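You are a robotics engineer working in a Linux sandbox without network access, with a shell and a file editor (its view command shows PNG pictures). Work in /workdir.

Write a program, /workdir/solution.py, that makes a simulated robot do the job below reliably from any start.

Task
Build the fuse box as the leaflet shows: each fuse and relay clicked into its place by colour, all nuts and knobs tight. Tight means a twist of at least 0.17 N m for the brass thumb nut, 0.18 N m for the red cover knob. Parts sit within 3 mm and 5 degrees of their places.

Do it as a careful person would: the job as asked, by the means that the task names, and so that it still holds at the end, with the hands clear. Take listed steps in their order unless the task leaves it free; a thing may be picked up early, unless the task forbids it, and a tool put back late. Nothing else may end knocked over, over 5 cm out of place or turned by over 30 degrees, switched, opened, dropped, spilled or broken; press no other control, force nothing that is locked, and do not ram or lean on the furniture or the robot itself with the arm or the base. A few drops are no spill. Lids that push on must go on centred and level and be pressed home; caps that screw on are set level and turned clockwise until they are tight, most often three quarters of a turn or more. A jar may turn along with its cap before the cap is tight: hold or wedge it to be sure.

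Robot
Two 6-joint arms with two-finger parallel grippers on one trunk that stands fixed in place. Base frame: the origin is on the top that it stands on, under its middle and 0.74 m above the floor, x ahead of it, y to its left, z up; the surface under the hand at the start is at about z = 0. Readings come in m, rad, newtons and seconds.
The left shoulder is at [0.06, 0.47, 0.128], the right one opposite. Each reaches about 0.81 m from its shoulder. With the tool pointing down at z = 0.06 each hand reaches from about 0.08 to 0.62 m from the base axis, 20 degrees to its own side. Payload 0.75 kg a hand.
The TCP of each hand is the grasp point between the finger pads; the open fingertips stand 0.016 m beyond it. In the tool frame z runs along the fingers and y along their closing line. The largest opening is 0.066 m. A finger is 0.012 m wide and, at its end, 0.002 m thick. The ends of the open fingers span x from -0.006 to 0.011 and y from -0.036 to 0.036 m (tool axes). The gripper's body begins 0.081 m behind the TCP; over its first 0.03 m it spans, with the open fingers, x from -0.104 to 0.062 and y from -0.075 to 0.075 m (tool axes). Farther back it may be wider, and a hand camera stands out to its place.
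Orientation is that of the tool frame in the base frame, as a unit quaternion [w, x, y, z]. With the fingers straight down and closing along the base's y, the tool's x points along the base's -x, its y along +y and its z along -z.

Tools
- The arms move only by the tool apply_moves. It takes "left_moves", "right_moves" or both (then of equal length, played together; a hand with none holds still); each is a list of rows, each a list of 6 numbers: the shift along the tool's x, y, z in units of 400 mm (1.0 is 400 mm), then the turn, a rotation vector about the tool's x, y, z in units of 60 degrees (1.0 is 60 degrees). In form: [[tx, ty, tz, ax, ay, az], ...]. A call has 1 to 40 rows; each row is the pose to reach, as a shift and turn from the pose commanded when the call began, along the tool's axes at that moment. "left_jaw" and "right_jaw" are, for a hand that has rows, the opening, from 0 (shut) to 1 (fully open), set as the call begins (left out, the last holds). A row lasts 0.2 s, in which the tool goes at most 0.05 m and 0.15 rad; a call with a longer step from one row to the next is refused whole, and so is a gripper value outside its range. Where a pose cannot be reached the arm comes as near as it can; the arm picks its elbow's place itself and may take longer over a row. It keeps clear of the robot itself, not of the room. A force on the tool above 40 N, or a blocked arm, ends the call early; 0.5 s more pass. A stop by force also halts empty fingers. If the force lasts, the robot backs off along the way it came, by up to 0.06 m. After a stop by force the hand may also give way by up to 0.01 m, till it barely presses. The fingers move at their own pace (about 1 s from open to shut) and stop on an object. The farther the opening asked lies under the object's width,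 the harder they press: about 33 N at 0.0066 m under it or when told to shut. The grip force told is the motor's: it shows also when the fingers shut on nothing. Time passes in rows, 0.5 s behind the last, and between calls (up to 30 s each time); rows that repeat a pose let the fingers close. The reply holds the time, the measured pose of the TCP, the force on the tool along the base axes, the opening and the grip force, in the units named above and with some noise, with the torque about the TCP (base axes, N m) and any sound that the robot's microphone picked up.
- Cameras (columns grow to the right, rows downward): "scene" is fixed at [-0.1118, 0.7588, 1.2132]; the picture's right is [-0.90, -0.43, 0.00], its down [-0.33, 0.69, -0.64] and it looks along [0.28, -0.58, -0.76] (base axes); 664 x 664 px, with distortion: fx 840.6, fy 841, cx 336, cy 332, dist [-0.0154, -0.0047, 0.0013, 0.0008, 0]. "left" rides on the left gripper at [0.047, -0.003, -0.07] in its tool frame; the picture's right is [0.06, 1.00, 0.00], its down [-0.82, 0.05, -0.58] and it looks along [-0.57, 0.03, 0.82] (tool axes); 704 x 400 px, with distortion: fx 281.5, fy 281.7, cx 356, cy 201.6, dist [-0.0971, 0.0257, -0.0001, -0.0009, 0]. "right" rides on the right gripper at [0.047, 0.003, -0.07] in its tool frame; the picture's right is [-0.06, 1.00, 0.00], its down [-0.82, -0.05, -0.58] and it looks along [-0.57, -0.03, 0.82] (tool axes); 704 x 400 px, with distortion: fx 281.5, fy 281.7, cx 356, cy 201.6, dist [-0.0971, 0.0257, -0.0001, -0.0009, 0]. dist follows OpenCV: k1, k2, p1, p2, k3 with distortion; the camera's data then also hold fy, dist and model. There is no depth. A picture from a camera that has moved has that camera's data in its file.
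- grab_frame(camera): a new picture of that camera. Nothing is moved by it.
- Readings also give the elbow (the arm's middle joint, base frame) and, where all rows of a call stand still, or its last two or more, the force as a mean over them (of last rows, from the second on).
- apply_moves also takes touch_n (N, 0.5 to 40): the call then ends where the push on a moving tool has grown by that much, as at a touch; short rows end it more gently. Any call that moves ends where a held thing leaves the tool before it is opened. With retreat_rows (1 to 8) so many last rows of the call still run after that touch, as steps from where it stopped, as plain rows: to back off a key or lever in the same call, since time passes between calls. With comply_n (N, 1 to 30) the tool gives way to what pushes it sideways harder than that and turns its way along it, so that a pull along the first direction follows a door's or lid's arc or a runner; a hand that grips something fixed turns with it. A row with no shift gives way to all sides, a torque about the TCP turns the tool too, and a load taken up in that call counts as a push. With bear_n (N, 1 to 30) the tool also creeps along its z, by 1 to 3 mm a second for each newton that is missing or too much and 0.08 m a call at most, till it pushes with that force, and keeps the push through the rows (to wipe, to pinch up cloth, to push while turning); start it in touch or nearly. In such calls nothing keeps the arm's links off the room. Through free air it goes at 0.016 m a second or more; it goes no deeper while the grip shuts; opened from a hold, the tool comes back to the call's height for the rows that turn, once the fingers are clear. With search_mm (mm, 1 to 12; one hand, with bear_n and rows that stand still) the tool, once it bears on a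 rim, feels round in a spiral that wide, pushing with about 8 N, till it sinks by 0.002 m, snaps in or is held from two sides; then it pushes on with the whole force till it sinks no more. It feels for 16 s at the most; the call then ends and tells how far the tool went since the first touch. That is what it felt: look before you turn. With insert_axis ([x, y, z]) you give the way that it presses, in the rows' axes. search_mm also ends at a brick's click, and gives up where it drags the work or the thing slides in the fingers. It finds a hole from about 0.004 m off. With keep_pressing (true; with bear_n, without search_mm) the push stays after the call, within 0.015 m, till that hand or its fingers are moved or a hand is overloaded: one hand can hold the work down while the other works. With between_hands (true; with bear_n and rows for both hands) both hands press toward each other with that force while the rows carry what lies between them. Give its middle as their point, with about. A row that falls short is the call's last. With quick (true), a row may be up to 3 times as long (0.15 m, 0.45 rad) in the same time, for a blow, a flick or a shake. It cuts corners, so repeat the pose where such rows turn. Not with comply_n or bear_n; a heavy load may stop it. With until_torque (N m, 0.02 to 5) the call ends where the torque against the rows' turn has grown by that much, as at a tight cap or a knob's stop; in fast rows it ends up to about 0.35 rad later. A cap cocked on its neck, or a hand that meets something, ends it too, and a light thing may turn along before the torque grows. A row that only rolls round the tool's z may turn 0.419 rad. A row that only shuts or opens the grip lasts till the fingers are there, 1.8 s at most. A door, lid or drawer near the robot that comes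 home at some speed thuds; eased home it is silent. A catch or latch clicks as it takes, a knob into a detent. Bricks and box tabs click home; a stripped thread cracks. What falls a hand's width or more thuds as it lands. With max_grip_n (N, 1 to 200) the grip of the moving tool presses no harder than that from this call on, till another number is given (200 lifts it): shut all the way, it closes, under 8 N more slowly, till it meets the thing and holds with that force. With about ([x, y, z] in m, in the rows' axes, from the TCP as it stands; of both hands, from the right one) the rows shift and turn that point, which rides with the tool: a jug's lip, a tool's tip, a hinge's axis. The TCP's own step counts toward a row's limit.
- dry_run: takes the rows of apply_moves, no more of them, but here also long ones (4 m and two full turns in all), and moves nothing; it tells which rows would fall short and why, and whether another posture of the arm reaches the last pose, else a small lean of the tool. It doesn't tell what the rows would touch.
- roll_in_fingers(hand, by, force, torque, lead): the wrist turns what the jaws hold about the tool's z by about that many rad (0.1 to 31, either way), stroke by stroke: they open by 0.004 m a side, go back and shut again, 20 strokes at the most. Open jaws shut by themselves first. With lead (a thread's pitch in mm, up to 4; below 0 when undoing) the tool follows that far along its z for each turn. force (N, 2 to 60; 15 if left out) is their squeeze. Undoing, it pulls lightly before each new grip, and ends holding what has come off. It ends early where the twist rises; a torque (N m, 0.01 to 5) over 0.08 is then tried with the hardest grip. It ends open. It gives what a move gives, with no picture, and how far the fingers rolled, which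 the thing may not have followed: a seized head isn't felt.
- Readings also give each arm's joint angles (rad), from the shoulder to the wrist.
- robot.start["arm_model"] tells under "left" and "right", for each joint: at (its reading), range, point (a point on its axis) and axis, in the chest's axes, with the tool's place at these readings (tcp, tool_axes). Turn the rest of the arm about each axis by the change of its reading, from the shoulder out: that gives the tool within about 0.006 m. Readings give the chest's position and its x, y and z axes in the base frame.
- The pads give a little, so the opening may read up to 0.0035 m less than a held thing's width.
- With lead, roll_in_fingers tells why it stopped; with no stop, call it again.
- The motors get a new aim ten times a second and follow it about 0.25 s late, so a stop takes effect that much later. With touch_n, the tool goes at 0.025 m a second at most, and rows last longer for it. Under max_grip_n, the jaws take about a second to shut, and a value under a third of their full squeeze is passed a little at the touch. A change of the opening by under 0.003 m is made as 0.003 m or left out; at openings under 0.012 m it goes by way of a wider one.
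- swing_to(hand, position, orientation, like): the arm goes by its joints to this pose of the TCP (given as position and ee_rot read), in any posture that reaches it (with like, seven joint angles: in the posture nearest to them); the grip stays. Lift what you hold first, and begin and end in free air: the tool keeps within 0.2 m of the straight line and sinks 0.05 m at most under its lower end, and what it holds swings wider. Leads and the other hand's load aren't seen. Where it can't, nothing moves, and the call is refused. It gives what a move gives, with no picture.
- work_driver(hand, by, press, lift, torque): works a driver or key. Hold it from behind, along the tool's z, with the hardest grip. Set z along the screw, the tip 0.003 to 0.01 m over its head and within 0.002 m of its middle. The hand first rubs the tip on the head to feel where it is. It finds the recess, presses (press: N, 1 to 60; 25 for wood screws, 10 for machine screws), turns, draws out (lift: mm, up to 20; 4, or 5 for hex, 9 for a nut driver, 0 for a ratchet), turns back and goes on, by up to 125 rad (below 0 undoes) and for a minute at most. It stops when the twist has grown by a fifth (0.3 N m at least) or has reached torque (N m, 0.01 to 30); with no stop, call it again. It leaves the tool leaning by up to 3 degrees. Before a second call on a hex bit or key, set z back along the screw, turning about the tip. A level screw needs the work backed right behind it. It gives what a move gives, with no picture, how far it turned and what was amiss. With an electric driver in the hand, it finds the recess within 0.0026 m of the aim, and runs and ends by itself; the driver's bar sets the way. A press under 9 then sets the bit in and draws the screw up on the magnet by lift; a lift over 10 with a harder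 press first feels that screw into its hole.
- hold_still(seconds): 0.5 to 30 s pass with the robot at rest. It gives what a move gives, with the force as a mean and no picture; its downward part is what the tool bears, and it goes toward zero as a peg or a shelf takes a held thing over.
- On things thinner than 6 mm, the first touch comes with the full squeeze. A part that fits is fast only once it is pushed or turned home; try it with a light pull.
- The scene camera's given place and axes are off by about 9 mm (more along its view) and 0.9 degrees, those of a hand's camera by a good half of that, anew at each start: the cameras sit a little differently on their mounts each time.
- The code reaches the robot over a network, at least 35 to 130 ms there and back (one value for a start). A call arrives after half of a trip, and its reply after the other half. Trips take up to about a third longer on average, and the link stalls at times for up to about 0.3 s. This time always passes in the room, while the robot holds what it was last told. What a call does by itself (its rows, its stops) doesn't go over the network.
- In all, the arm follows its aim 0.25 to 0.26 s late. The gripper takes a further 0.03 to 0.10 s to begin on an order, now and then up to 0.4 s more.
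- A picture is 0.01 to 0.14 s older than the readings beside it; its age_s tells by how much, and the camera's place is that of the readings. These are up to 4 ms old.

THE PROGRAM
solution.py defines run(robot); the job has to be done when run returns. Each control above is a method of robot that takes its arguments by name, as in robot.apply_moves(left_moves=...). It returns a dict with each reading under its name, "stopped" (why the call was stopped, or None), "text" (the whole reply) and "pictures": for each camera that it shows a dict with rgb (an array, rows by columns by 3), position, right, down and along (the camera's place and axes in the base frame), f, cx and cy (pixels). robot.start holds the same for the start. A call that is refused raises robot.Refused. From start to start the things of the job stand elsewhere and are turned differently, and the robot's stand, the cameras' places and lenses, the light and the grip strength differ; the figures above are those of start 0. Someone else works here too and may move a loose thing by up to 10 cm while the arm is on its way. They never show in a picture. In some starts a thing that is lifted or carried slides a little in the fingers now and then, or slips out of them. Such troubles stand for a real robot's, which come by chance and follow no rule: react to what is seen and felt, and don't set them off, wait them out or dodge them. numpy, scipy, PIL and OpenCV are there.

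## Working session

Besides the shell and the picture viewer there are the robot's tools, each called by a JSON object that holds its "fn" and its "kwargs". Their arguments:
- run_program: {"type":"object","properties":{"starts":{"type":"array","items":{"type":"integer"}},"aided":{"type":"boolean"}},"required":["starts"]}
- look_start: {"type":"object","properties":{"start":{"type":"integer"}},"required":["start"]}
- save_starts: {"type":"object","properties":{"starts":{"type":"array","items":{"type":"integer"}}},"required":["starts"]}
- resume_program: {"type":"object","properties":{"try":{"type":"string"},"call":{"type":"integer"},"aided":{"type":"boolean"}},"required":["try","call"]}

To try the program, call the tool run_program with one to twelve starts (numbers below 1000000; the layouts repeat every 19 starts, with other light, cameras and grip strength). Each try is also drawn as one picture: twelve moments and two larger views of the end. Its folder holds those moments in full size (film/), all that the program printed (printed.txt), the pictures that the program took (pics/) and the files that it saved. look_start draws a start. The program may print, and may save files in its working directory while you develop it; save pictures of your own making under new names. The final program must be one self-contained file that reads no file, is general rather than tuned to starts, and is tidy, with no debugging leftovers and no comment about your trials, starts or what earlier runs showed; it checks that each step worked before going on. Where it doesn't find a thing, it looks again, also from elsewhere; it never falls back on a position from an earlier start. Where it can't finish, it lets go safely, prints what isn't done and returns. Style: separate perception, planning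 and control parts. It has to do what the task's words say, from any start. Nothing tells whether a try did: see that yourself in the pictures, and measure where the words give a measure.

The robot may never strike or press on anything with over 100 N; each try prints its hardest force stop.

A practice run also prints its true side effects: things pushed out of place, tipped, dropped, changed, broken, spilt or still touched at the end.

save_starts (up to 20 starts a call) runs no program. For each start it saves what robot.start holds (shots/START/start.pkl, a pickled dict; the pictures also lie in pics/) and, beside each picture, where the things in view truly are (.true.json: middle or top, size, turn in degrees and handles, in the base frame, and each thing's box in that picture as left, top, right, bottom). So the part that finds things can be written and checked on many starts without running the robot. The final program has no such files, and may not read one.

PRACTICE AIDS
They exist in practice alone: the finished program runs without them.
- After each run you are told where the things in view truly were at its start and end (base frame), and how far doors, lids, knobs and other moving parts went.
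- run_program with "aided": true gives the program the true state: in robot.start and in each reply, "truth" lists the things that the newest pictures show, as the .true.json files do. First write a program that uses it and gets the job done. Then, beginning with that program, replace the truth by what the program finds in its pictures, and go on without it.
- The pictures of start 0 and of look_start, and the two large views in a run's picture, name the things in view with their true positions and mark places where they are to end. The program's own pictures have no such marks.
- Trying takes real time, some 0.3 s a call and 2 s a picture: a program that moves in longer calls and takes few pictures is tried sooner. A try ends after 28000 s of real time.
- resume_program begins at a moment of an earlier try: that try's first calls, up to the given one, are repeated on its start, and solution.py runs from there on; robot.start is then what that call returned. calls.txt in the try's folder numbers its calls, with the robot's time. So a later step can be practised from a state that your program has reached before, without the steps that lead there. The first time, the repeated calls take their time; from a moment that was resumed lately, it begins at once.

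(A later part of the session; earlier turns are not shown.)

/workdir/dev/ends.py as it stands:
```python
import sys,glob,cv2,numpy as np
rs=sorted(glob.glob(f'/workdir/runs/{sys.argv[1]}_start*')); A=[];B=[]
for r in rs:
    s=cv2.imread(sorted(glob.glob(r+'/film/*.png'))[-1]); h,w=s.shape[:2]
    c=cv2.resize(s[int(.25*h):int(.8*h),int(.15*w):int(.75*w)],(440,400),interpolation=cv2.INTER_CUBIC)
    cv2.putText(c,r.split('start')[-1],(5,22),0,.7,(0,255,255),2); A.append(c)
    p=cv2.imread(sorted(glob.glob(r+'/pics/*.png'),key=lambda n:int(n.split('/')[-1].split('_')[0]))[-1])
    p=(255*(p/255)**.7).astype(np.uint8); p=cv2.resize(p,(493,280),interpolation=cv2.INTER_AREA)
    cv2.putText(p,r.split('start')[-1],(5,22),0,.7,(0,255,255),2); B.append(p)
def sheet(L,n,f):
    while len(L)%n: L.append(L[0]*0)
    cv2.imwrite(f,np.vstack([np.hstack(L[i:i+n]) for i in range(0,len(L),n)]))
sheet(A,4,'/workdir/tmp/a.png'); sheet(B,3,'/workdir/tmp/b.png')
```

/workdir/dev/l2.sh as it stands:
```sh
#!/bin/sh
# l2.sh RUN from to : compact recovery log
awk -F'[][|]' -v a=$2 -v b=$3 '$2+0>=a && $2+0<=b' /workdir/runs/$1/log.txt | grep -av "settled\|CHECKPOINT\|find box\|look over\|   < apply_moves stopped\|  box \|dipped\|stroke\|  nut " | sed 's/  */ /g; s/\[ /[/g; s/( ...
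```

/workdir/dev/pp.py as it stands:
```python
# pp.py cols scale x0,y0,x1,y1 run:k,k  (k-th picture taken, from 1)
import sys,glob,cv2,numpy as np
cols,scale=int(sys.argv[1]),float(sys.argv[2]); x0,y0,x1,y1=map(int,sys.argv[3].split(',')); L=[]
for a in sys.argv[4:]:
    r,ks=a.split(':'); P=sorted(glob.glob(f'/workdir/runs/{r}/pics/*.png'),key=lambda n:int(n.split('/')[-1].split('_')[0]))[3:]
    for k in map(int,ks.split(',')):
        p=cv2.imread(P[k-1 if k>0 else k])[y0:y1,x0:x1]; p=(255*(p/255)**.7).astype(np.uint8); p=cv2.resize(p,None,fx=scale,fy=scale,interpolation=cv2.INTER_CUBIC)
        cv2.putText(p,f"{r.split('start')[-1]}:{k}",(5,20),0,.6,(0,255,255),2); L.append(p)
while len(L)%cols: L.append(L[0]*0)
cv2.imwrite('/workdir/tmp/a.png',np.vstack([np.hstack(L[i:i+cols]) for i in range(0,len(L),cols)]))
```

{"fn": "run_program", "kwargs": {"starts": [272,273,274,275,276,277,278,279,280,281,282,283], "aided": false}}

```text
start 272: the program ran to its end; ended at 1777 s after 917 calls; force stops 0; side effects: none; picture: runs/033_start272/film.png
truly, at the start (base frame, m): fuse box body middle [0.327, -0.153, 0.039], turned -93.0 degrees; main fuse middle [0.38, 0.06, 0.014], turned -90.0 degrees; flat washer middle [0.36, 0.101, 0.012], turned -101.0 degrees; flat washer middle [0.412, 0.13, 0.007], turned -92.0 degrees; clear cover middle [0.195, 0.195, 0.026], turned -70.0 degrees; red blade fuse middle [0.225, -0.492, 0.022], turned -90.0 degrees; yellow blade fuse middle [0.225, -0.352, 0.022], turned -90.0 degrees; green blade fuse middle [0.225, -0.548, 0.022], turned -90.0 degrees; orange blade fuse middle [0.225, -0.408, 0.022], turned -90.0 degrees; yellow blade fuse middle [0.225, -0.436, 0.022], turned -90.0 degrees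; red blade fuse middle [0.225, -0.38, 0.022], turned -90.0 degrees; orange blade fuse middle [0.225, -0.52, 0.022], turned -90.0 degrees; green blade fuse middle [0.225, -0.464, 0.022], turned -90.0 degrees; grey power relay middle [0.295, -0.479, 0.024], turned -90.0 degrees; blue power relay middle [0.295, -0.363, 0.024], turned -90.0 degrees; blue power relay middle [0.295, -0.537, 0.024], turned -90.0 degrees
truly, at the end (base frame, m): fuse box body middle [0.312, -0.163, 0.039], turned -96.0 degrees; main fuse middle [0.272, -0.23, 0.041], turned -97.0 degrees; flat washer middle [0.296, -0.232, 0.04], turned -130.0 degrees; clear cover middle [0.279, -0.159, 0.056], turned -96.0 degrees; red blade fuse middle [0.255, -0.155, 0.03], turned -96.0 degrees; green blade fuse middle [0.251, -0.184, 0.03], turned -96.0 degrees; orange blade fuse middle [0.253, -0.17, 0.03], turned -96.0 degrees; blue power relay middle [0.305, -0.153, 0.032], turned -96.0 degrees; white power relay middle [0.302, -0.185, 0.032], turned -96.0 degrees; brass thumb nut middle [0.296, -0.232, 0.048], turned -87.0 degrees; red cover knob middle [0.29, -0.05, 0.072], turned -166.0 degrees; brass thumb nut middle [0.246, -0.227, 0.048], turned -86.0 degrees; red cover knob middle [0.267, -0.269, 0.072], turned -94.0 degrees; leaflet middle [0.541, -0.101, 0.133], turned -91.0 degrees
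The fuse box is built.

start 273: the program ran to its end; ended at 2328 s after 1124 calls; force stops 0; side effects: none; picture: runs/033_start273/film.png
truly, at the start (base frame, m): fuse box body middle [0.27, -0.063, 0.039], turned -90.0 degrees; main fuse middle [0.374, 0.171, 0.014], turned -87.0 degrees; flat washer middle [0.358, 0.215, 0.016], turned -90.0 degrees; flat washer middle [0.402, 0.215, 0.016], turned -90.0 degrees; clear cover middle [0.245, 0.252, 0.026], turned -86.0 degrees; red blade fuse middle [0.225, -0.392, 0.022], turned -90.0 degrees; yellow blade fuse middle [0.225, -0.252, 0.022], turned -90.0 degrees; green blade fuse middle [0.225, -0.448, 0.022], turned -90.0 degrees; orange blade fuse middle [0.225, -0.308, 0.022], turned -90.0 degrees; yellow blade fuse middle [0.225, -0.336, 0.022], turned -90.0 degrees; red blade fuse middle [0.225, -0.28, 0.022], turned -90.0 degrees; orange blade fuse middle [0.225, -0.42, 0.022], turned -90.0 degrees; green blade fuse middle [0.225, -0.364, 0.022], turned -90.0 degrees; grey power relay middle [0.295, -0.379, 0.024], turned -90.0 degrees; blue power relay middle [0.295, -0.263, 0.024], turned -90.0 degrees; blue power relay middle [0.295, -0.437, 0.024], turned -90.0 degrees
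truly, at the end (base frame, m): fuse box body middle [0.258, -0.069, 0.039], turned -97.0 degrees; main fuse middle [0.216, -0.135, 0.041], turned -98.0 degrees; clear cover middle [0.224, -0.064, 0.056], turned -97.0 degrees; red blade fuse middle [0.201, -0.059, 0.03], turned -97.0 degrees; yellow blade fuse middle [0.208, 0.001, 0.03], turned -97.0 degrees; green blade fuse middle [0.197, -0.089, 0.03], turned -97.0 degrees; orange blade fuse middle [0.204, -0.029, 0.03], turned -97.0 degrees; yellow blade fuse middle [0.202, -0.044, 0.03], turned -97.0 degrees; red blade fuse middle [0.21, 0.015, 0.03], turned -97.0 degrees; orange blade fuse middle [0.199, -0.074, 0.03], turned -97.0 degrees; green blade fuse middle [0.206, -0.014, 0.03], turned -97.0 degrees; grey power relay middle [0.259, 0.004, 0.032], turned -97.0 degrees; blue power relay middle [0.255, -0.027, 0.032], turned -97.0 degrees; blue power relay middle [0.252, -0.059, 0.032], turned -97.0 degrees; white power relay middle [0.247, -0.091, 0.032], turned -97.0 degrees; brass thumb nut middle [0.19, -0.131, 0.048], turned -116.0 degrees
part 3 (washer): stopped in row 4 (right hand): the held thing left the tool; the commanded pose is now the measured one
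part 5 (brass nut): stopped in row 5 (left hand): the held thing left the tool; the commanded pose is now the measured one
part 19 (red knob): the red knob is not where it was
part 20 (red knob): the red knob is not where it was
The fuse box is built.

start 274: the program ran to its end; ended at 1774 s after 914 calls; force stops 0; side effects: none; picture: runs/033_start274/film.png
truly, at the start (base frame, m): fuse box body middle [0.329, -0.138, 0.039], turned -77.0 degrees; main fuse middle [0.38, 0.06, 0.014], turned -90.0 degrees; flat washer middle [0.368, 0.098, 0.007], turned -80.0 degrees; flat washer middle [0.402, 0.115, 0.016], turned -90.0 degrees; clear cover middle [0.196, 0.165, 0.026], turned -99.0 degrees; red blade fuse middle [0.225, -0.492, 0.022], turned -90.0 degrees; yellow blade fuse middle [0.225, -0.352, 0.022], turned -90.0 degrees; green blade fuse middle [0.225, -0.548, 0.022], turned -90.0 degrees; orange blade fuse middle [0.225, -0.408, 0.022], turned -90.0 degrees; yellow blade fuse middle [0.225, -0.436, 0.022], turned -90.0 degrees; red blade fuse middle [0.225, -0.38, 0.022], turned -90.0 degrees; orange blade fuse middle [0.225, -0.52, 0.022], turned -90.0 degrees; green blade fuse middle [0.225, -0.464, 0.022], turned -90.0 degrees; grey power relay middle [0.295, -0.479, 0.024], turned -90.0 degrees; blue power relay middle [0.295, -0.363, 0.024], turned -90.0 degrees; blue power relay middle [0.295, -0.537, 0.024], turned -90.0 degrees
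truly, at the end (base frame, m): fuse box body middle [0.316, -0.147, 0.039], turned -80.0 degrees; main fuse middle [0.295, -0.222, 0.041], turned -80.0 degrees; flat washer middle [0.27, -0.227, 0.04], turned -83.0 degrees; flat washer middle [0.32, -0.218, 0.04], turned -103.0 degrees; clear cover middle [0.282, -0.152, 0.056], turned -79.0 degrees; red blade fuse middle [0.258, -0.155, 0.03], turned -80.0 degrees; yellow blade fuse middle [0.247, -0.096, 0.03], turned -80.0 degrees; green blade fuse middle [0.263, -0.185, 0.03], turned -80.0 degrees; orange blade fuse middle [0.252, -0.126, 0.03], turned -80.0 degrees; yellow blade fuse middle [0.255, -0.14, 0.03], turned -80.0 degrees; red blade fuse middle [0.244, -0.081, 0.03], turned -80.0 degrees; orange blade fuse middle [0.26, -0.17, 0.03], turned -80.0 degrees; green blade fuse middle [0.25, -0.111, 0.03], turned -80.0 degrees; grey power relay middle [0.295, -0.077, 0.032], turned -80.0 degrees; blue power relay middle [0.3, -0.108, 0.032], turned -80.0 degrees; blue power relay middle [0.306, -0.14, 0.032], turned -80.0 degrees
The fuse box is built.

start 275: the program ran to its end; ended at 1770 s after 929 calls; force stops 0; side effects: none; picture: runs/033_start275/film.png
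truly, at the start (base frame, m): fuse box body middle [0.242, -0.075, 0.039], turned -80.0 degrees; main fuse middle [0.376, 0.168, 0.014], turned -88.0 degrees; flat washer middle [0.358, 0.215, 0.016], turned -90.0 degrees; flat washer middle [0.402, 0.215, 0.016], turned -90.0 degrees; clear cover middle [0.208, 0.225, 0.026], turned -84.0 degrees; red blade fuse middle [0.225, -0.392, 0.022], turned -90.0 degrees; yellow blade fuse middle [0.225, -0.252, 0.022], turned -90.0 degrees; green blade fuse middle [0.225, -0.448, 0.022], turned -90.0 degrees; orange blade fuse middle [0.225, -0.308, 0.022], turned -90.0 degrees; yellow blade fuse middle [0.225, -0.336, 0.022], turned -90.0 degrees; red blade fuse middle [0.225, -0.28, 0.022], turned -90.0 degrees; orange blade fuse middle [0.225, -0.42, 0.022], turned -90.0 degrees; green blade fuse middle [0.225, -0.364, 0.022], turned -90.0 degrees; grey power relay middle [0.295, -0.379, 0.024], turned -90.0 degrees; blue power relay middle [0.295, -0.263, 0.024], turned -90.0 degrees; blue power relay middle [0.295, -0.437, 0.024], turned -90.0 degrees
truly, at the end (base frame, m): fuse box body middle [0.232, -0.081, 0.039], turned -86.0 degrees; clear cover middle [0.199, -0.083, 0.056], turned -86.0 degrees; red blade fuse middle [0.174, -0.083, 0.03], turned -86.0 degrees; yellow blade fuse middle [0.17, -0.023, 0.03], turned -86.0 degrees; green blade fuse middle [0.176, -0.113, 0.03], turned -86.0 degrees; orange blade fuse middle [0.172, -0.053, 0.03], turned -86.0 degrees; yellow blade fuse middle [0.173, -0.068, 0.03], turned -86.0 degrees; red blade fuse middle [0.169, -0.008, 0.03], turned -86.0 degrees; orange blade fuse middle [0.175, -0.098, 0.03], turned -86.0 degrees; green blade fuse middle [0.171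, -0.038, 0.03], turned -86.0 degrees; grey power relay middle [0.219, -0.009, 0.032], turned -86.0 degrees; red cover knob middle [0.191, 0.026, 0.072], turned -141.0 degrees; red cover knob middle [0.206, -0.193, 0.072], turned -95.0 degrees; leaflet middle [0.554, -0.207, 0.133], turned -77.0 degrees
The fuse box is built.

start 276: the program ran to its end; ended at 1810 s after 927 calls; force stops 0; side effects: none; picture: runs/033_start276/film.png
truly, at the start (base frame, m): fuse box body middle [0.261, -0.068, 0.039], turned -80.0 degrees; main fuse middle [0.381, 0.172, 0.014], turned -79.0 degrees; flat washer middle [0.358, 0.215, 0.016], turned -90.0 degrees; flat washer middle [0.402, 0.215, 0.016], turned -90.0 degrees; clear cover middle [0.234, 0.228, 0.026], turned -103.0 degrees; red blade fuse middle [0.225, -0.392, 0.022], turned -90.0 degrees; yellow blade fuse middle [0.225, -0.252, 0.022], turned -90.0 degrees; green blade fuse middle [0.225, -0.448, 0.022], turned -90.0 degrees; orange blade fuse middle [0.225, -0.308, 0.022], turned -90.0 degrees; yellow blade fuse middle [0.225, -0.336, 0.022], turned -90.0 degrees; red blade fuse middle [0.225, -0.28, 0.022], turned -90.0 degrees; orange blade fuse middle [0.225, -0.42, 0.022], turned -90.0 degrees; green blade fuse middle [0.225, -0.364, 0.022], turned -90.0 degrees; grey power relay middle [0.295, -0.379, 0.024], turned -90.0 degrees; blue power relay middle [0.295, -0.263, 0.024], turned -90.0 degrees; blue power relay middle [0.295, -0.437, 0.024], turned -90.0 degrees
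truly, at the end (base frame, m): fuse box body middle [0.25, -0.074, 0.039], turned -84.0 degrees; main fuse middle [0.225, -0.149, 0.041], turned -84.0 degrees; clear cover middle [0.217, -0.077, 0.056], turned -83.0 degrees; red blade fuse middle [0.192, -0.079, 0.03], turned -84.0 degrees; yellow blade fuse middle [0.185, -0.019, 0.03], turned -84.0 degrees; green blade fuse middle [0.195, -0.108, 0.03], turned -84.0 degrees; orange blade fuse middle [0.189, -0.049, 0.03], turned -84.0 degrees; yellow blade fuse middle [0.19, -0.064, 0.03], turned -84.0 degrees; red blade fuse middle [0.184, -0.004, 0.03], turned -84.0 degrees; orange blade fuse middle [0.193, -0.093, 0.03], turned -84.0 degrees; green blade fuse middle [0.187, -0.034, 0.03], turned -84.0 degrees; grey power relay middle [0.234, -0.003, 0.032], turned -84.0 degrees; blue power relay middle [0.237, -0.035, 0.032], turned -84.0 degrees; blue power relay middle [0.241, -0.066, 0.032], turned -84.0 degrees; white power relay middle [0.244, -0.098, 0.032], turned -84.0 degrees; brass thumb nut middle [0.199, -0.151, 0.048], turned -96.0 degrees
The fuse box is built.

start 277: the program ran to its end; ended at 1997 s after 990 calls; force stops 0; side effects: none; picture: runs/033_start277/film.png
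truly, at the start (base frame, m): fuse box body middle [0.213, -0.139, 0.039], turned -102.0 degrees; main fuse middle [0.375, 0.079, 0.014], turned -88.0 degrees; flat washer middle [0.354, 0.127, 0.012], turned -98.0 degrees; flat washer middle [0.402, 0.115, 0.016], turned -90.0 degrees; clear cover middle [0.152, 0.156, 0.026], turned -82.0 degrees; red blade fuse middle [0.225, -0.492, 0.022], turned -90.0 degrees; yellow blade fuse middle [0.225, -0.352, 0.022], turned -90.0 degrees; green blade fuse middle [0.225, -0.548, 0.022], turned -90.0 degrees; orange blade fuse middle [0.225, -0.408, 0.022], turned -90.0 degrees; yellow blade fuse middle [0.225, -0.436, 0.022], turned -90.0 degrees; red blade fuse middle [0.225, -0.38, 0.022], turned -90.0 degrees; orange blade fuse middle [0.225, -0.52, 0.022], turned -90.0 degrees; green blade fuse middle [0.225, -0.464, 0.022], turned -90.0 degrees; grey power relay middle [0.295, -0.479, 0.024], turned -90.0 degrees; blue power relay middle [0.295, -0.363, 0.024], turned -90.0 degrees; blue power relay middle [0.295, -0.537, 0.024], turned -90.0 degrees
truly, at the end (base frame, m): fuse box body middle [0.2, -0.148, 0.039], turned -106.0 degrees; main fuse middle [0.147, -0.205, 0.041], turned -106.0 degrees; clear cover middle [0.167, -0.138, 0.056], turned -106.0 degrees; red blade fuse middle [0.145, -0.129, 0.03], turned -106.0 degrees; yellow blade fuse middle [0.162, -0.072, 0.03], turned -106.0 degrees; green blade fuse middle [0.137, -0.158, 0.031], turned -106.0 degrees; orange blade fuse middle [0.153, -0.101, 0.03], turned -106.0 degrees; yellow blade fuse middle [0.15, -0.115, 0.03], turned -106.0 degrees; red blade fuse middle [0.166, -0.057, 0.03], turned -106.0 degrees; orange blade fuse middle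 [0.141, -0.144, 0.03], turned -106.0 degrees; green blade fuse middle [0.158, -0.086, 0.03], turned -106.0 degrees; grey power relay middle [0.213, -0.076, 0.032], turned -106.0 degrees; blue power relay middle [0.204, -0.106, 0.032], turned -106.0 degrees; blue power relay middle [0.195, -0.137, 0.032], turned -106.0 degrees; white power relay middle [0.186, -0.168, 0.032], turned -106.0 degrees; brass thumb nut middle [0.123, -0.199, 0.048], turned -84.0 degrees
part 14 (yellow fuse): stopped in row 5 (right hand): the held thing left the tool; the commanded pose is now the measured one
The fuse box is built.

start 278: the program ran to its end; ended at 1770 s after 895 calls; force stops 0; side effects: none; picture: runs/033_start278/film.png
truly, at the start (base frame, m): fuse box body middle [0.23, -0.068, 0.039], turned -81.0 degrees; main fuse middle [0.385, 0.123, 0.014], turned -100.0 degrees; flat washer middle [0.358, 0.165, 0.016], turned -90.0 degrees; flat washer middle [0.402, 0.165, 0.016], turned -90.0 degrees; clear cover middle [0.137, 0.225, 0.026], turned -111.0 degrees; red blade fuse middle [0.225, -0.442, 0.022], turned -90.0 degrees; yellow blade fuse middle [0.225, -0.302, 0.022], turned -90.0 degrees; green blade fuse middle [0.225, -0.498, 0.022], turned -90.0 degrees; orange blade fuse middle [0.225, -0.358, 0.022], turned -90.0 degrees; yellow blade fuse middle [0.225, -0.386, 0.022], turned -90.0 degrees; red blade fuse middle [0.225, -0.33, 0.022], turned -90.0 degrees; orange blade fuse middle [0.225, -0.47, 0.022], turned -90.0 degrees; green blade fuse middle [0.225, -0.414, 0.022], turned -90.0 degrees; grey power relay middle [0.295, -0.429, 0.024], turned -90.0 degrees; blue power relay middle [0.295, -0.313, 0.024], turned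 -90.0 degrees; blue power relay middle [0.295, -0.487, 0.024], turned -90.0 degrees
truly, at the end (base frame, m): fuse box body middle [0.224, -0.069, 0.039], turned -85.0 degrees; main fuse middle [0.198, -0.144, 0.041], turned -85.0 degrees; clear cover middle [0.191, -0.072, 0.056], turned -85.0 degrees; red blade fuse middle [0.166, -0.073, 0.03], turned -85.0 degrees; yellow blade fuse middle [0.16, -0.013, 0.03], turned -85.0 degrees; green blade fuse middle [0.169, -0.103, 0.03], turned -85.0 degrees; orange blade fuse middle [0.163, -0.043, 0.03], turned -85.0 degrees; yellow blade fuse middle [0.164, -0.058, 0.03], turned -85.0 degrees; red blade fuse middle [0.159, 0.002, 0.03], turned -85.0 degrees; orange blade fuse middle [0.167, -0.088, 0.03], turned -85.0 degrees; green blade fuse middle [0.162, -0.028, 0.03], turned -85.0 degrees; grey power relay middle [0.209, 0.002, 0.032], turned -85.0 degrees; blue power relay middle [0.212, -0.03, 0.032], turned -85.0 degrees; blue power relay middle [0.215, -0.062, 0.032], turned -85.0 degrees; white power relay middle [0.218, -0.093, 0.032], turned -85.0 degrees; brass thumb nut middle [0.172, -0.146, 0.048], turned -105.0 degrees
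The fuse box is built.

start 279: the program ran to its end; ended at 1888 s after 967 calls; force stops 0; side effects: none; picture: runs/033_start279/film.png
truly, at the start (base frame, m): fuse box body middle [0.329, -0.042, 0.039], turned -94.0 degrees; main fuse middle [0.383, 0.173, 0.014], turned -97.0 degrees; flat washer middle [0.358, 0.215, 0.016], turned -90.0 degrees; flat washer middle [0.402, 0.215, 0.016], turned -90.0 degrees; clear cover middle [0.217, 0.257, 0.026], turned -79.0 degrees; red blade fuse middle [0.225, -0.392, 0.022], turned -90.0 degrees; yellow blade fuse middle [0.225, -0.252, 0.022], turned -90.0 degrees; green blade fuse middle [0.225, -0.448, 0.022], turned -90.0 degrees; orange blade fuse middle [0.225, -0.308, 0.022], turned -90.0 degrees; yellow blade fuse middle [0.225, -0.336, 0.022], turned -90.0 degrees; red blade fuse middle [0.225, -0.28, 0.022], turned -90.0 degrees; orange blade fuse middle [0.225, -0.42, 0.022], turned -90.0 degrees; green blade fuse middle [0.225, -0.364, 0.022], turned -90.0 degrees; grey power relay middle [0.295, -0.379, 0.024], turned -90.0 degrees; blue power relay middle [0.295, -0.263, 0.024], turned -90.0 degrees; blue power relay middle [0.295, -0.437, 0.024], turned -90.0 degrees
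truly, at the end (base frame, m): fuse box body middle [0.312, -0.048, 0.039], turned -101.0 degrees; main fuse middle [0.265, -0.112, 0.041], turned -101.0 degrees; clear cover middle [0.278, -0.042, 0.056], turned -101.0 degrees; red blade fuse middle [0.255, -0.035, 0.03], turned -101.0 degrees; yellow blade fuse middle [0.266, 0.024, 0.03], turned -101.0 degrees; green blade fuse middle [0.249, -0.064, 0.03], turned -101.0 degrees; orange blade fuse middle [0.261, -0.006, 0.03], turned -101.0 degrees; yellow blade fuse middle [0.258, -0.02, 0.03], turned -101.0 degrees; red blade fuse middle [0.269, 0.039, 0.03], turned -101.0 degrees; orange blade fuse middle [0.252, -0.05, 0.03], turned -101.0 degrees; green blade fuse middle [0.263, 0.009, 0.03], turned -101.0 degrees; grey power relay middle [0.317, 0.025, 0.032], turned -101.0 degrees; blue power relay middle [0.312, -0.007, 0.032], turned -101.0 degrees; blue power relay middle [0.306, -0.038, 0.032], turned -101.0 degrees; white power relay middle [0.299, -0.069, 0.032], turned -101.0 degrees; brass thumb nut middle [0.29, -0.116, 0.048], turned -122.0 degrees
part 20 (red knob): the red knob is not where it was
The fuse box is built.

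start 280: the program ran to its end; ended at 1915 s after 972 calls; force stops 0; side effects: none; picture: runs/033_start280/film.png
truly, at the start (base frame, m): fuse box body middle [0.247, -0.135, 0.039], turned -75.0 degrees; main fuse middle [0.38, 0.069, 0.014], turned -97.0 degrees; flat washer middle [0.358, 0.115, 0.016], turned -90.0 degrees; flat washer middle [0.402, 0.115, 0.016], turned -90.0 degrees; clear cover middle [0.174, 0.167, 0.026], turned -102.0 degrees; red blade fuse middle [0.225, -0.492, 0.022], turned -90.0 degrees; yellow blade fuse middle [0.225, -0.352, 0.022], turned -90.0 degrees; green blade fuse middle [0.225, -0.548, 0.022], turned -90.0 degrees; orange blade fuse middle [0.225, -0.408, 0.022], turned -90.0 degrees; yellow blade fuse middle [0.225, -0.436, 0.022], turned -90.0 degrees; red blade fuse middle [0.225, -0.38, 0.022], turned -90.0 degrees; orange blade fuse middle [0.225, -0.52, 0.022], turned -90.0 degrees; green blade fuse middle [0.225, -0.464, 0.022], turned -90.0 degrees; grey power relay middle [0.295, -0.479, 0.024], turned -90.0 degrees; blue power relay middle [0.295, -0.363, 0.024], turned -90.0 degrees; blue power relay middle [0.295, -0.537, 0.024], turned -90.0 degrees
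truly, at the end (base frame, m): fuse box body middle [0.241, -0.138, 0.039], turned -81.0 degrees; main fuse middle [0.218, -0.214, 0.041], turned -82.0 degrees; flat washer middle [0.244, -0.209, 0.04], turned -106.0 degrees; clear cover middle [0.208, -0.143, 0.056], turned -81.0 degrees; red blade fuse middle [0.184, -0.145, 0.03], turned -81.0 degrees; yellow blade fuse middle [0.175, -0.085, 0.03], turned -81.0 degrees; green blade fuse middle [0.188, -0.174, 0.03], turned -81.0 degrees; orange blade fuse middle [0.179, -0.115, 0.03], turned -81.0 degrees; yellow blade fuse middle [0.181, -0.13, 0.03], turned -81.0 degrees; red blade fuse middle [0.172, -0.071, 0.03], turned -81.0 degrees; orange blade fuse middle [0.186, -0.16, 0.03], turned -81.0 degrees; green blade fuse middle [0.177, -0.1, 0.03], turned -81.0 degrees; grey power relay middle [0.223, -0.067, 0.032], turned -81.0 degrees; blue power relay middle [0.227, -0.099, 0.032], turned -81.0 degrees; blue power relay middle [0.232, -0.131, 0.032], turned -81.0 degrees; white power relay middle [0.237, -0.162, 0.032], turned -81.0 degrees
part 4 (brass nut): stopped in row 5 (right hand): the held thing left the tool; the commanded pose is now the measured one
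The fuse box is built.

start 281: the program ran to its end; ended at 1994 s after 1018 calls; force stops 0; side effects: none; picture: runs/033_start281/film.png
truly, at the start (base frame, m): fuse box body middle [0.317, -0.143, 0.039], turned -115.0 degrees; main fuse middle [0.385, 0.067, 0.014], turned -82.0 degrees; flat washer middle [0.358, 0.115, 0.016], turned -90.0 degrees; flat washer middle [0.402, 0.115, 0.016], turned -90.0 degrees; clear cover middle [0.23, 0.197, 0.026], turned -75.0 degrees; red blade fuse middle [0.225, -0.492, 0.022], turned -90.0 degrees; yellow blade fuse middle [0.225, -0.352, 0.022], turned -90.0 degrees; green blade fuse middle [0.225, -0.548, 0.022], turned -90.0 degrees; orange blade fuse middle [0.225, -0.408, 0.022], turned -90.0 degrees; yellow blade fuse middle [0.225, -0.436, 0.022], turned -90.0 degrees; red blade fuse middle [0.225, -0.38, 0.022], turned -90.0 degrees; orange blade fuse middle [0.225, -0.52, 0.022], turned -90.0 degrees; green blade fuse middle [0.225, -0.464, 0.022], turned -90.0 degrees; grey power relay middle [0.295, -0.479, 0.024], turned -90.0 degrees; blue power relay middle [0.295, -0.363, 0.024], turned -90.0 degrees; blue power relay middle [0.295, -0.537, 0.024], turned -90.0 degrees
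truly, at the end (base frame, m): fuse box body middle [0.303, -0.151, 0.039], turned -120.0 degrees; main fuse middle [0.239, -0.195, 0.041], turned -120.0 degrees; flat washer middle [0.26, -0.208, 0.04], turned -143.0 degrees; clear cover middle [0.273, -0.133, 0.056], turned -120.0 degrees; red blade fuse middle [0.253, -0.12, 0.03], turned -120.0 degrees; yellow blade fuse middle [0.284, -0.068, 0.03], turned -120.0 degrees; green blade fuse middle [0.238, -0.146, 0.03], turned -120.0 degrees; orange blade fuse middle [0.269, -0.094, 0.03], turned -120.0 degrees; yellow blade fuse middle [0.261, -0.107, 0.03], turned -120.0 degrees; red blade fuse middle [0.291, -0.055, 0.03], turned -120.0 degrees; orange blade fuse middle [0.246, -0.133, 0.03], turned -120.0 degrees; green blade fuse middle [0.276, -0.081, 0.03], turned -120.0 degrees; grey power relay middle [0.332, -0.084, 0.032], turned -120.0 degrees; blue power relay middle [0.316, -0.112, 0.032], turned -120.0 degrees; blue power relay middle [0.3, -0.14, 0.032], turned -120.0 degrees; white power relay middle [0.284, -0.167, 0.032], turned -120.0 degrees
part 4 (brass nut): the brass nut is not where it was
part 18 (cover): it does not show in its place
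The fuse box is built.

start 282: the program ran to its end; ended at 1944 s after 963 calls; force stops 0; side effects: none; picture: runs/033_start282/film.png
truly, at the start (base frame, m): fuse box body middle [0.31, -0.124, 0.039], turned -83.0 degrees; main fuse middle [0.377, 0.073, 0.014], turned -87.0 degrees; flat washer middle [0.35, 0.129, 0.007], turned -84.0 degrees; flat washer middle [0.408, 0.13, 0.007], turned -95.0 degrees; clear cover middle [0.172, 0.186, 0.026], turned -107.0 degrees; red blade fuse middle [0.225, -0.492, 0.022], turned -90.0 degrees; yellow blade fuse middle [0.225, -0.352, 0.022], turned -90.0 degrees; green blade fuse middle [0.225, -0.548, 0.022], turned -90.0 degrees; orange blade fuse middle [0.225, -0.408, 0.022], turned -90.0 degrees; yellow blade fuse middle [0.225, -0.436, 0.022], turned -90.0 degrees; red blade fuse middle [0.225, -0.38, 0.022], turned -90.0 degrees; orange blade fuse middle [0.225, -0.52, 0.022], turned -90.0 degrees; green blade fuse middle [0.225, -0.464, 0.022], turned -90.0 degrees; grey power relay middle [0.295, -0.479, 0.024], turned -90.0 degrees; blue power relay middle [0.295, -0.363, 0.024], turned -90.0 degrees; blue power relay middle [0.295, -0.537, 0.024], turned -90.0 degrees
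truly, at the end (base frame, m): fuse box body middle [0.3, -0.129, 0.039], turned -88.0 degrees; main fuse middle [0.269, -0.201, 0.041], turned -88.0 degrees; flat washer middle [0.295, -0.2, 0.04], turned -111.0 degrees; clear cover middle [0.266, -0.13, 0.056], turned -88.0 degrees; red blade fuse middle [0.241, -0.129, 0.03], turned -88.0 degrees; yellow blade fuse middle [0.239, -0.069, 0.03], turned -88.0 degrees; green blade fuse middle [0.242, -0.159, 0.03], turned -88.0 degrees; orange blade fuse middle [0.24, -0.099, 0.03], turned -88.0 degrees; yellow blade fuse middle [0.241, -0.114, 0.03], turned -88.0 degrees; red blade fuse middle [0.238, -0.054, 0.03], turned -88.0 degrees; orange blade fuse middle [0.242, -0.144, 0.03], turned -88.0 degrees; green blade fuse middle [0.24, -0.084, 0.03], turned -88.0 degrees; grey power relay middle [0.288, -0.057, 0.032], turned -88.0 degrees; blue power relay middle [0.29, -0.089, 0.032], turned -88.0 degrees; blue power relay middle [0.291, -0.121, 0.032], turned -88.0 degrees; white power relay middle [0.293, -0.153, 0.032], turned -88.0 degrees
part 1 (main fuse): the fingers missed the main fuse
The fuse box is built.

start 283: the program ran to its end; ended at 1839 s after 960 calls; force stops 0; side effects: none; picture: runs/033_start283/film.png
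truly, at the start (base frame, m): fuse box body middle [0.297, -0.072, 0.039], turned -84.0 degrees; main fuse middle [0.38, 0.166, 0.014], turned -88.0 degrees; flat washer middle [0.358, 0.231, 0.007], turned -76.0 degrees; flat washer middle [0.402, 0.215, 0.016], turned -90.0 degrees; clear cover middle [0.234, 0.246, 0.026], turned -87.0 degrees; red blade fuse middle [0.225, -0.392, 0.022], turned -90.0 degrees; yellow blade fuse middle [0.225, -0.252, 0.022], turned -90.0 degrees; green blade fuse middle [0.225, -0.448, 0.022], turned -90.0 degrees; orange blade fuse middle [0.225, -0.308, 0.022], turned -90.0 degrees; yellow blade fuse middle [0.225, -0.336, 0.022], turned -90.0 degrees; red blade fuse middle [0.225, -0.28, 0.022], turned -90.0 degrees; orange blade fuse middle [0.225, -0.42, 0.022], turned -90.0 degrees; green blade fuse middle [0.225, -0.364, 0.022], turned -90.0 degrees; grey power relay middle [0.295, -0.379, 0.024], turned -90.0 degrees; blue power relay middle [0.295, -0.263, 0.024], turned -90.0 degrees; blue power relay middle [0.295, -0.437, 0.024], turned -90.0 degrees
truly, at the end (base frame, m): fuse box body middle [0.29, -0.07, 0.039], turned -88.0 degrees; main fuse middle [0.258, -0.141, 0.041], turned -89.0 degrees; clear cover middle [0.256, -0.072, 0.056], turned -88.0 degrees; green blade fuse middle [0.232, -0.099, 0.03], turned -88.0 degrees; orange blade fuse middle [0.232, -0.084, 0.03], turned -88.0 degrees; brass thumb nut middle [0.232, -0.142, 0.048], turned -99.0 degrees; red cover knob middle [0.259, -0.181, 0.072], turned -100.0 degrees
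The fuse box is built.
```

```bash
cd /workdir; python3 dev/ends.py 033; for s in 240 241 242 243 244 245 246 247 248 249 250 251; do printf "$s:%s " $(grep -ac "snap" runs/030_start$s/log.txt); done; echo; dev/l2.sh 030_start250 0 1000 | sed -n '/STEP part 6/,/STEP part 7/p'; ls runs/033_start281/pics | sort -n | tail -48 | tr '\n' ' '; echo; grep -n grab runs/033_start277/calls.txt | awk '{printf "%s@%s ", $1,$2}' | sed 's/[0-9]*://g' | tr ' ' '\n' | tail -62 | tr '\n' ' '
```

```text
240:12 241:12 242:12 243:12 244:12 245:12 246:12 247:12 248:12 249:12 250:12 251:12 
[401|p70|867s] STEP part 6 (grey relay) right 0.0 180
[403|p71|873s] locate grey relay [294 -479 16 0. -0. -90] [0.1 -0.02 0.03] 45 0.71
[403|p71|873s] room 15
[408|p71|881s] grasp grey relay tips [-0.01 -0.42 -0.62] w 0.0268 31
[411|p72|888s] hold [-1. 0.1 0.8 -0. 1.4 0. ] 57 0.9
[416|p72|896s] in [-0.3 0.7 6. -0. 0.1 0.1] [-1.2, 0.2, 10]
[417|p72|898s] < apply_moves None {'heard': 'snap'}
[417|p72|898s] press 23 [2.7, 4.2, 19] [-0.61 0.18 1.17]
[421|p72|904s] STEP part 7 (blue relay) right 0.0 180
868_left.json 868_left.png 883_right.json 883_right.png 891_right.json 891_right.png 899_right.json 899_right.png 905_right.json 905_right.png 916_right.json 916_right.png 922_right.json 922_right.png 928_right.json 928_right.png 935_right.json 935_right.png 942_right.json 942_right.png 956_right.json 956_right.png 963_right.json 963_right.png 977_left.json 977_left.png 991_right.json 991_right.png 1000_right.json 1000_right.png 1005_right.json 1005_right.png 1011_right.json 1011_right.png 1020_right.json 1020_right.png 1028_right.json 1028_right.png 1036_right.json 1036_right.png 1043_right.json 1043_right.png 1051_right.json 1051_right.png 1061_right.json 1061_right.png 1069_right.json 1069_right.png 
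370@805.5 378@825.9 386@837.5 396@855.4 404@872.1 423@903.2 431@917.8 446@944.2 454@960.9 467@983.3 478@1002.2 493@1027.0 501@1042.9 515@1066.7 523@1082.1 540@1110.4 548@1127.8 561@1150.6 569@1167.0 584@1192.6 596@1210.8 598@1219.6 600@1224.5 602@1229.4 604@1235.1 606@1240.2 608@1245.5 611@1269.5 620@1287.6 636@1315.0 644@1332.9 657@1356.3 666@1375.4 684@1407.5 693@1426.9 704@1444.3 717@1465.8 725@1481.6 757@1527.1 762@1533.9 765@1545.1 773@1560.2 790@1586.3 799@1605.5 806@1623.1 820@1649.5 827@1667.3 841@1693.7 849@1710.7 856@1722.4 866@1739.7 881@1773.7 899@1802.0 905@1810.1 911@1819.8 919@1838.9 930@1864.6 937@1883.7 948@1910.0 956@1928.2 968@1954.2 976@1966.8 
```

View /workdir/tmp/a.png

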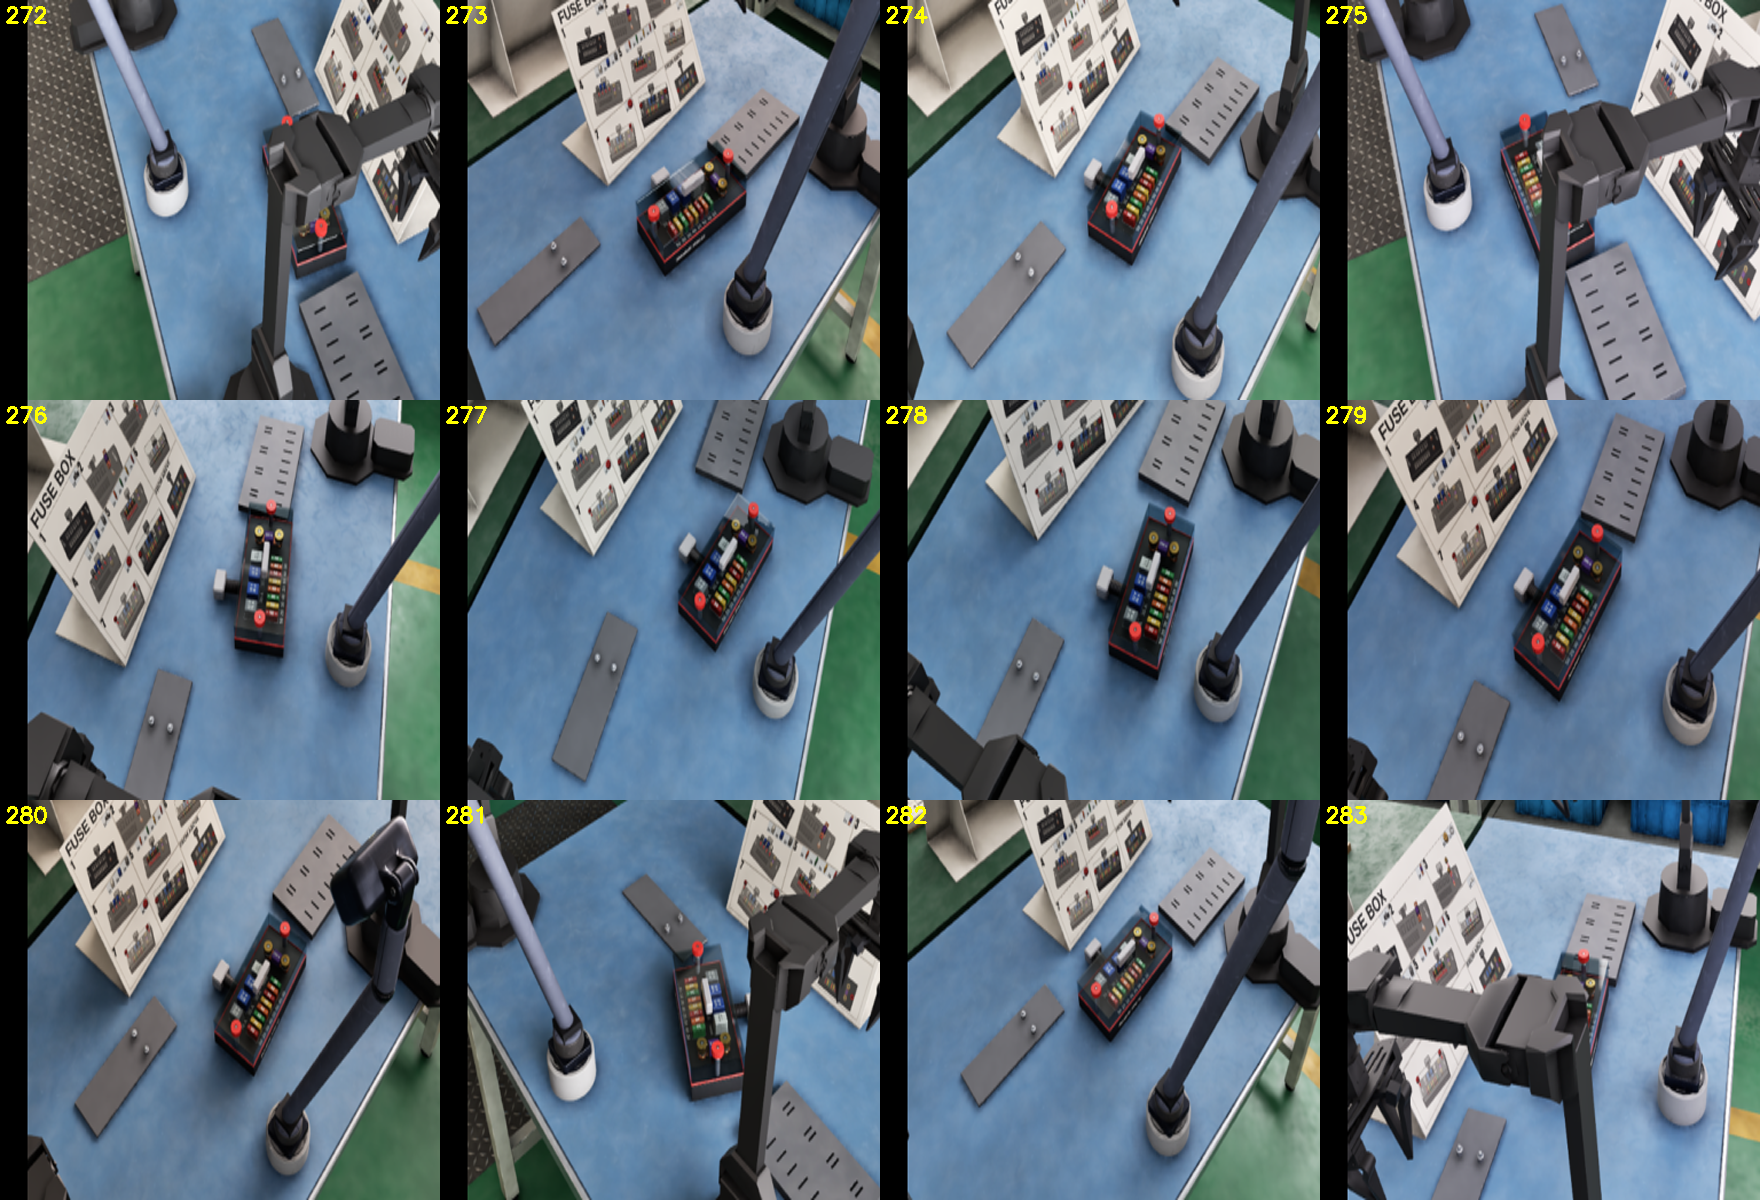

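```bash
cd /workdir; sed -n '715,792p' runs/033_start277/calls.txt | awk '{printf "%s:%s:%s ", $1,$2,substr($4,1,5)}'; echo; for s in 272 275 277 281 283; do echo $s $(ls runs/033_start$s/pics/*.png | wc -l); done; grep grab runs/033_start277/calls.txt | awk '$1>=717 && $1<=799 {print NR, $1}' | tr '\n' ';'; echo; grep grab runs/033_start281/calls.txt | awk '$1>=700 && $1<=850 {print NR, $1, $2}' | tr '\n' ';'; cd dev; python3 pp.py 3 0.8 0,0,704,400 033_start272:-10,-6,-1 033_start275:-10,-6,-1 033_start283:-10,-6,-1
```

```text
715:1461.9:swing 716:1465.7:apply 717:1465.8:grab_ 718:1469.3:apply 719:1470.2:swing 720:1472.2:apply 721:1473.7:apply 722:1474.9:apply 723:1477.1:apply 724:1481.5:apply 725:1481.6:grab_ 726:1483.1:swing 727:1485.6:apply 728:1487.1:apply 729:1488.5:apply 730:1489.9:apply 731:1491.4:apply 732:1492.8:apply 733:1494.2:apply 734:1495.8:apply 735:1497.2:apply 736:1498.7:apply 737:1500.1:apply 738:1501.0:swing 739:1502.8:apply 740:1504.2:apply 741:1505.7:apply 742:1507.1:apply 743:1508.0:swing 744:1509.8:apply 745:1511.2:apply 746:1512.7:apply 747:1514.1:apply 748:1515.5:apply 749:1517.0:apply 750:1518.4:apply 751:1519.8:apply 752:1521.3:apply 753:1522.7:apply 754:1524.1:apply 755:1525.6:apply 756:1527.0:apply 757:1527.1:grab_ 758:1529.8:apply 759:1531.1:apply 760:1532.9:apply 761:1533.7:swing 762:1533.9:grab_ 763:1540.1:apply 764:1545.0:apply 765:1545.1:grab_ 766:1547.6:apply 767:1548.4:swing 768:1550.5:apply 769:1551.9:apply 770:1553.5:apply 771:1555.9:apply 772:1560.1:apply 773:1560.2:grab_ 774:1561.6:swing 775:1563.8:apply 776:1565.2:apply 777:1566.7:apply 778:1568.1:apply 779:1569.6:apply 780:1571.0:apply 781:1571.8:swing 782:1573.3:apply 783:1574.7:apply 784:1576.1:apply 785:1578.4:apply 786:1580.8:apply 787:1582.1:apply 788:1583.1:apply 789:1586.2:apply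 790:1586.3:grab_ 791:1587.7:swing 792:1589.5:apply 
272 126
275 123
277 133
281 140
283 124
105 717;106 725;107 757;108 762;109 765;110 773;111 790;112 799;
103 701 1391.4;104 709 1408.5;105 727 1441.6;106 742 1468.4;107 774 1510.3;108 779 1517.0;109 785 1531.0;110 787 1536.1;111 795 1550.4;112 803 1561.4;113 808 1568.2;114 811 1577.6;115 826 1611.3;116 834 1626.5;117 842 1637.3;118 848 1648.3;
```

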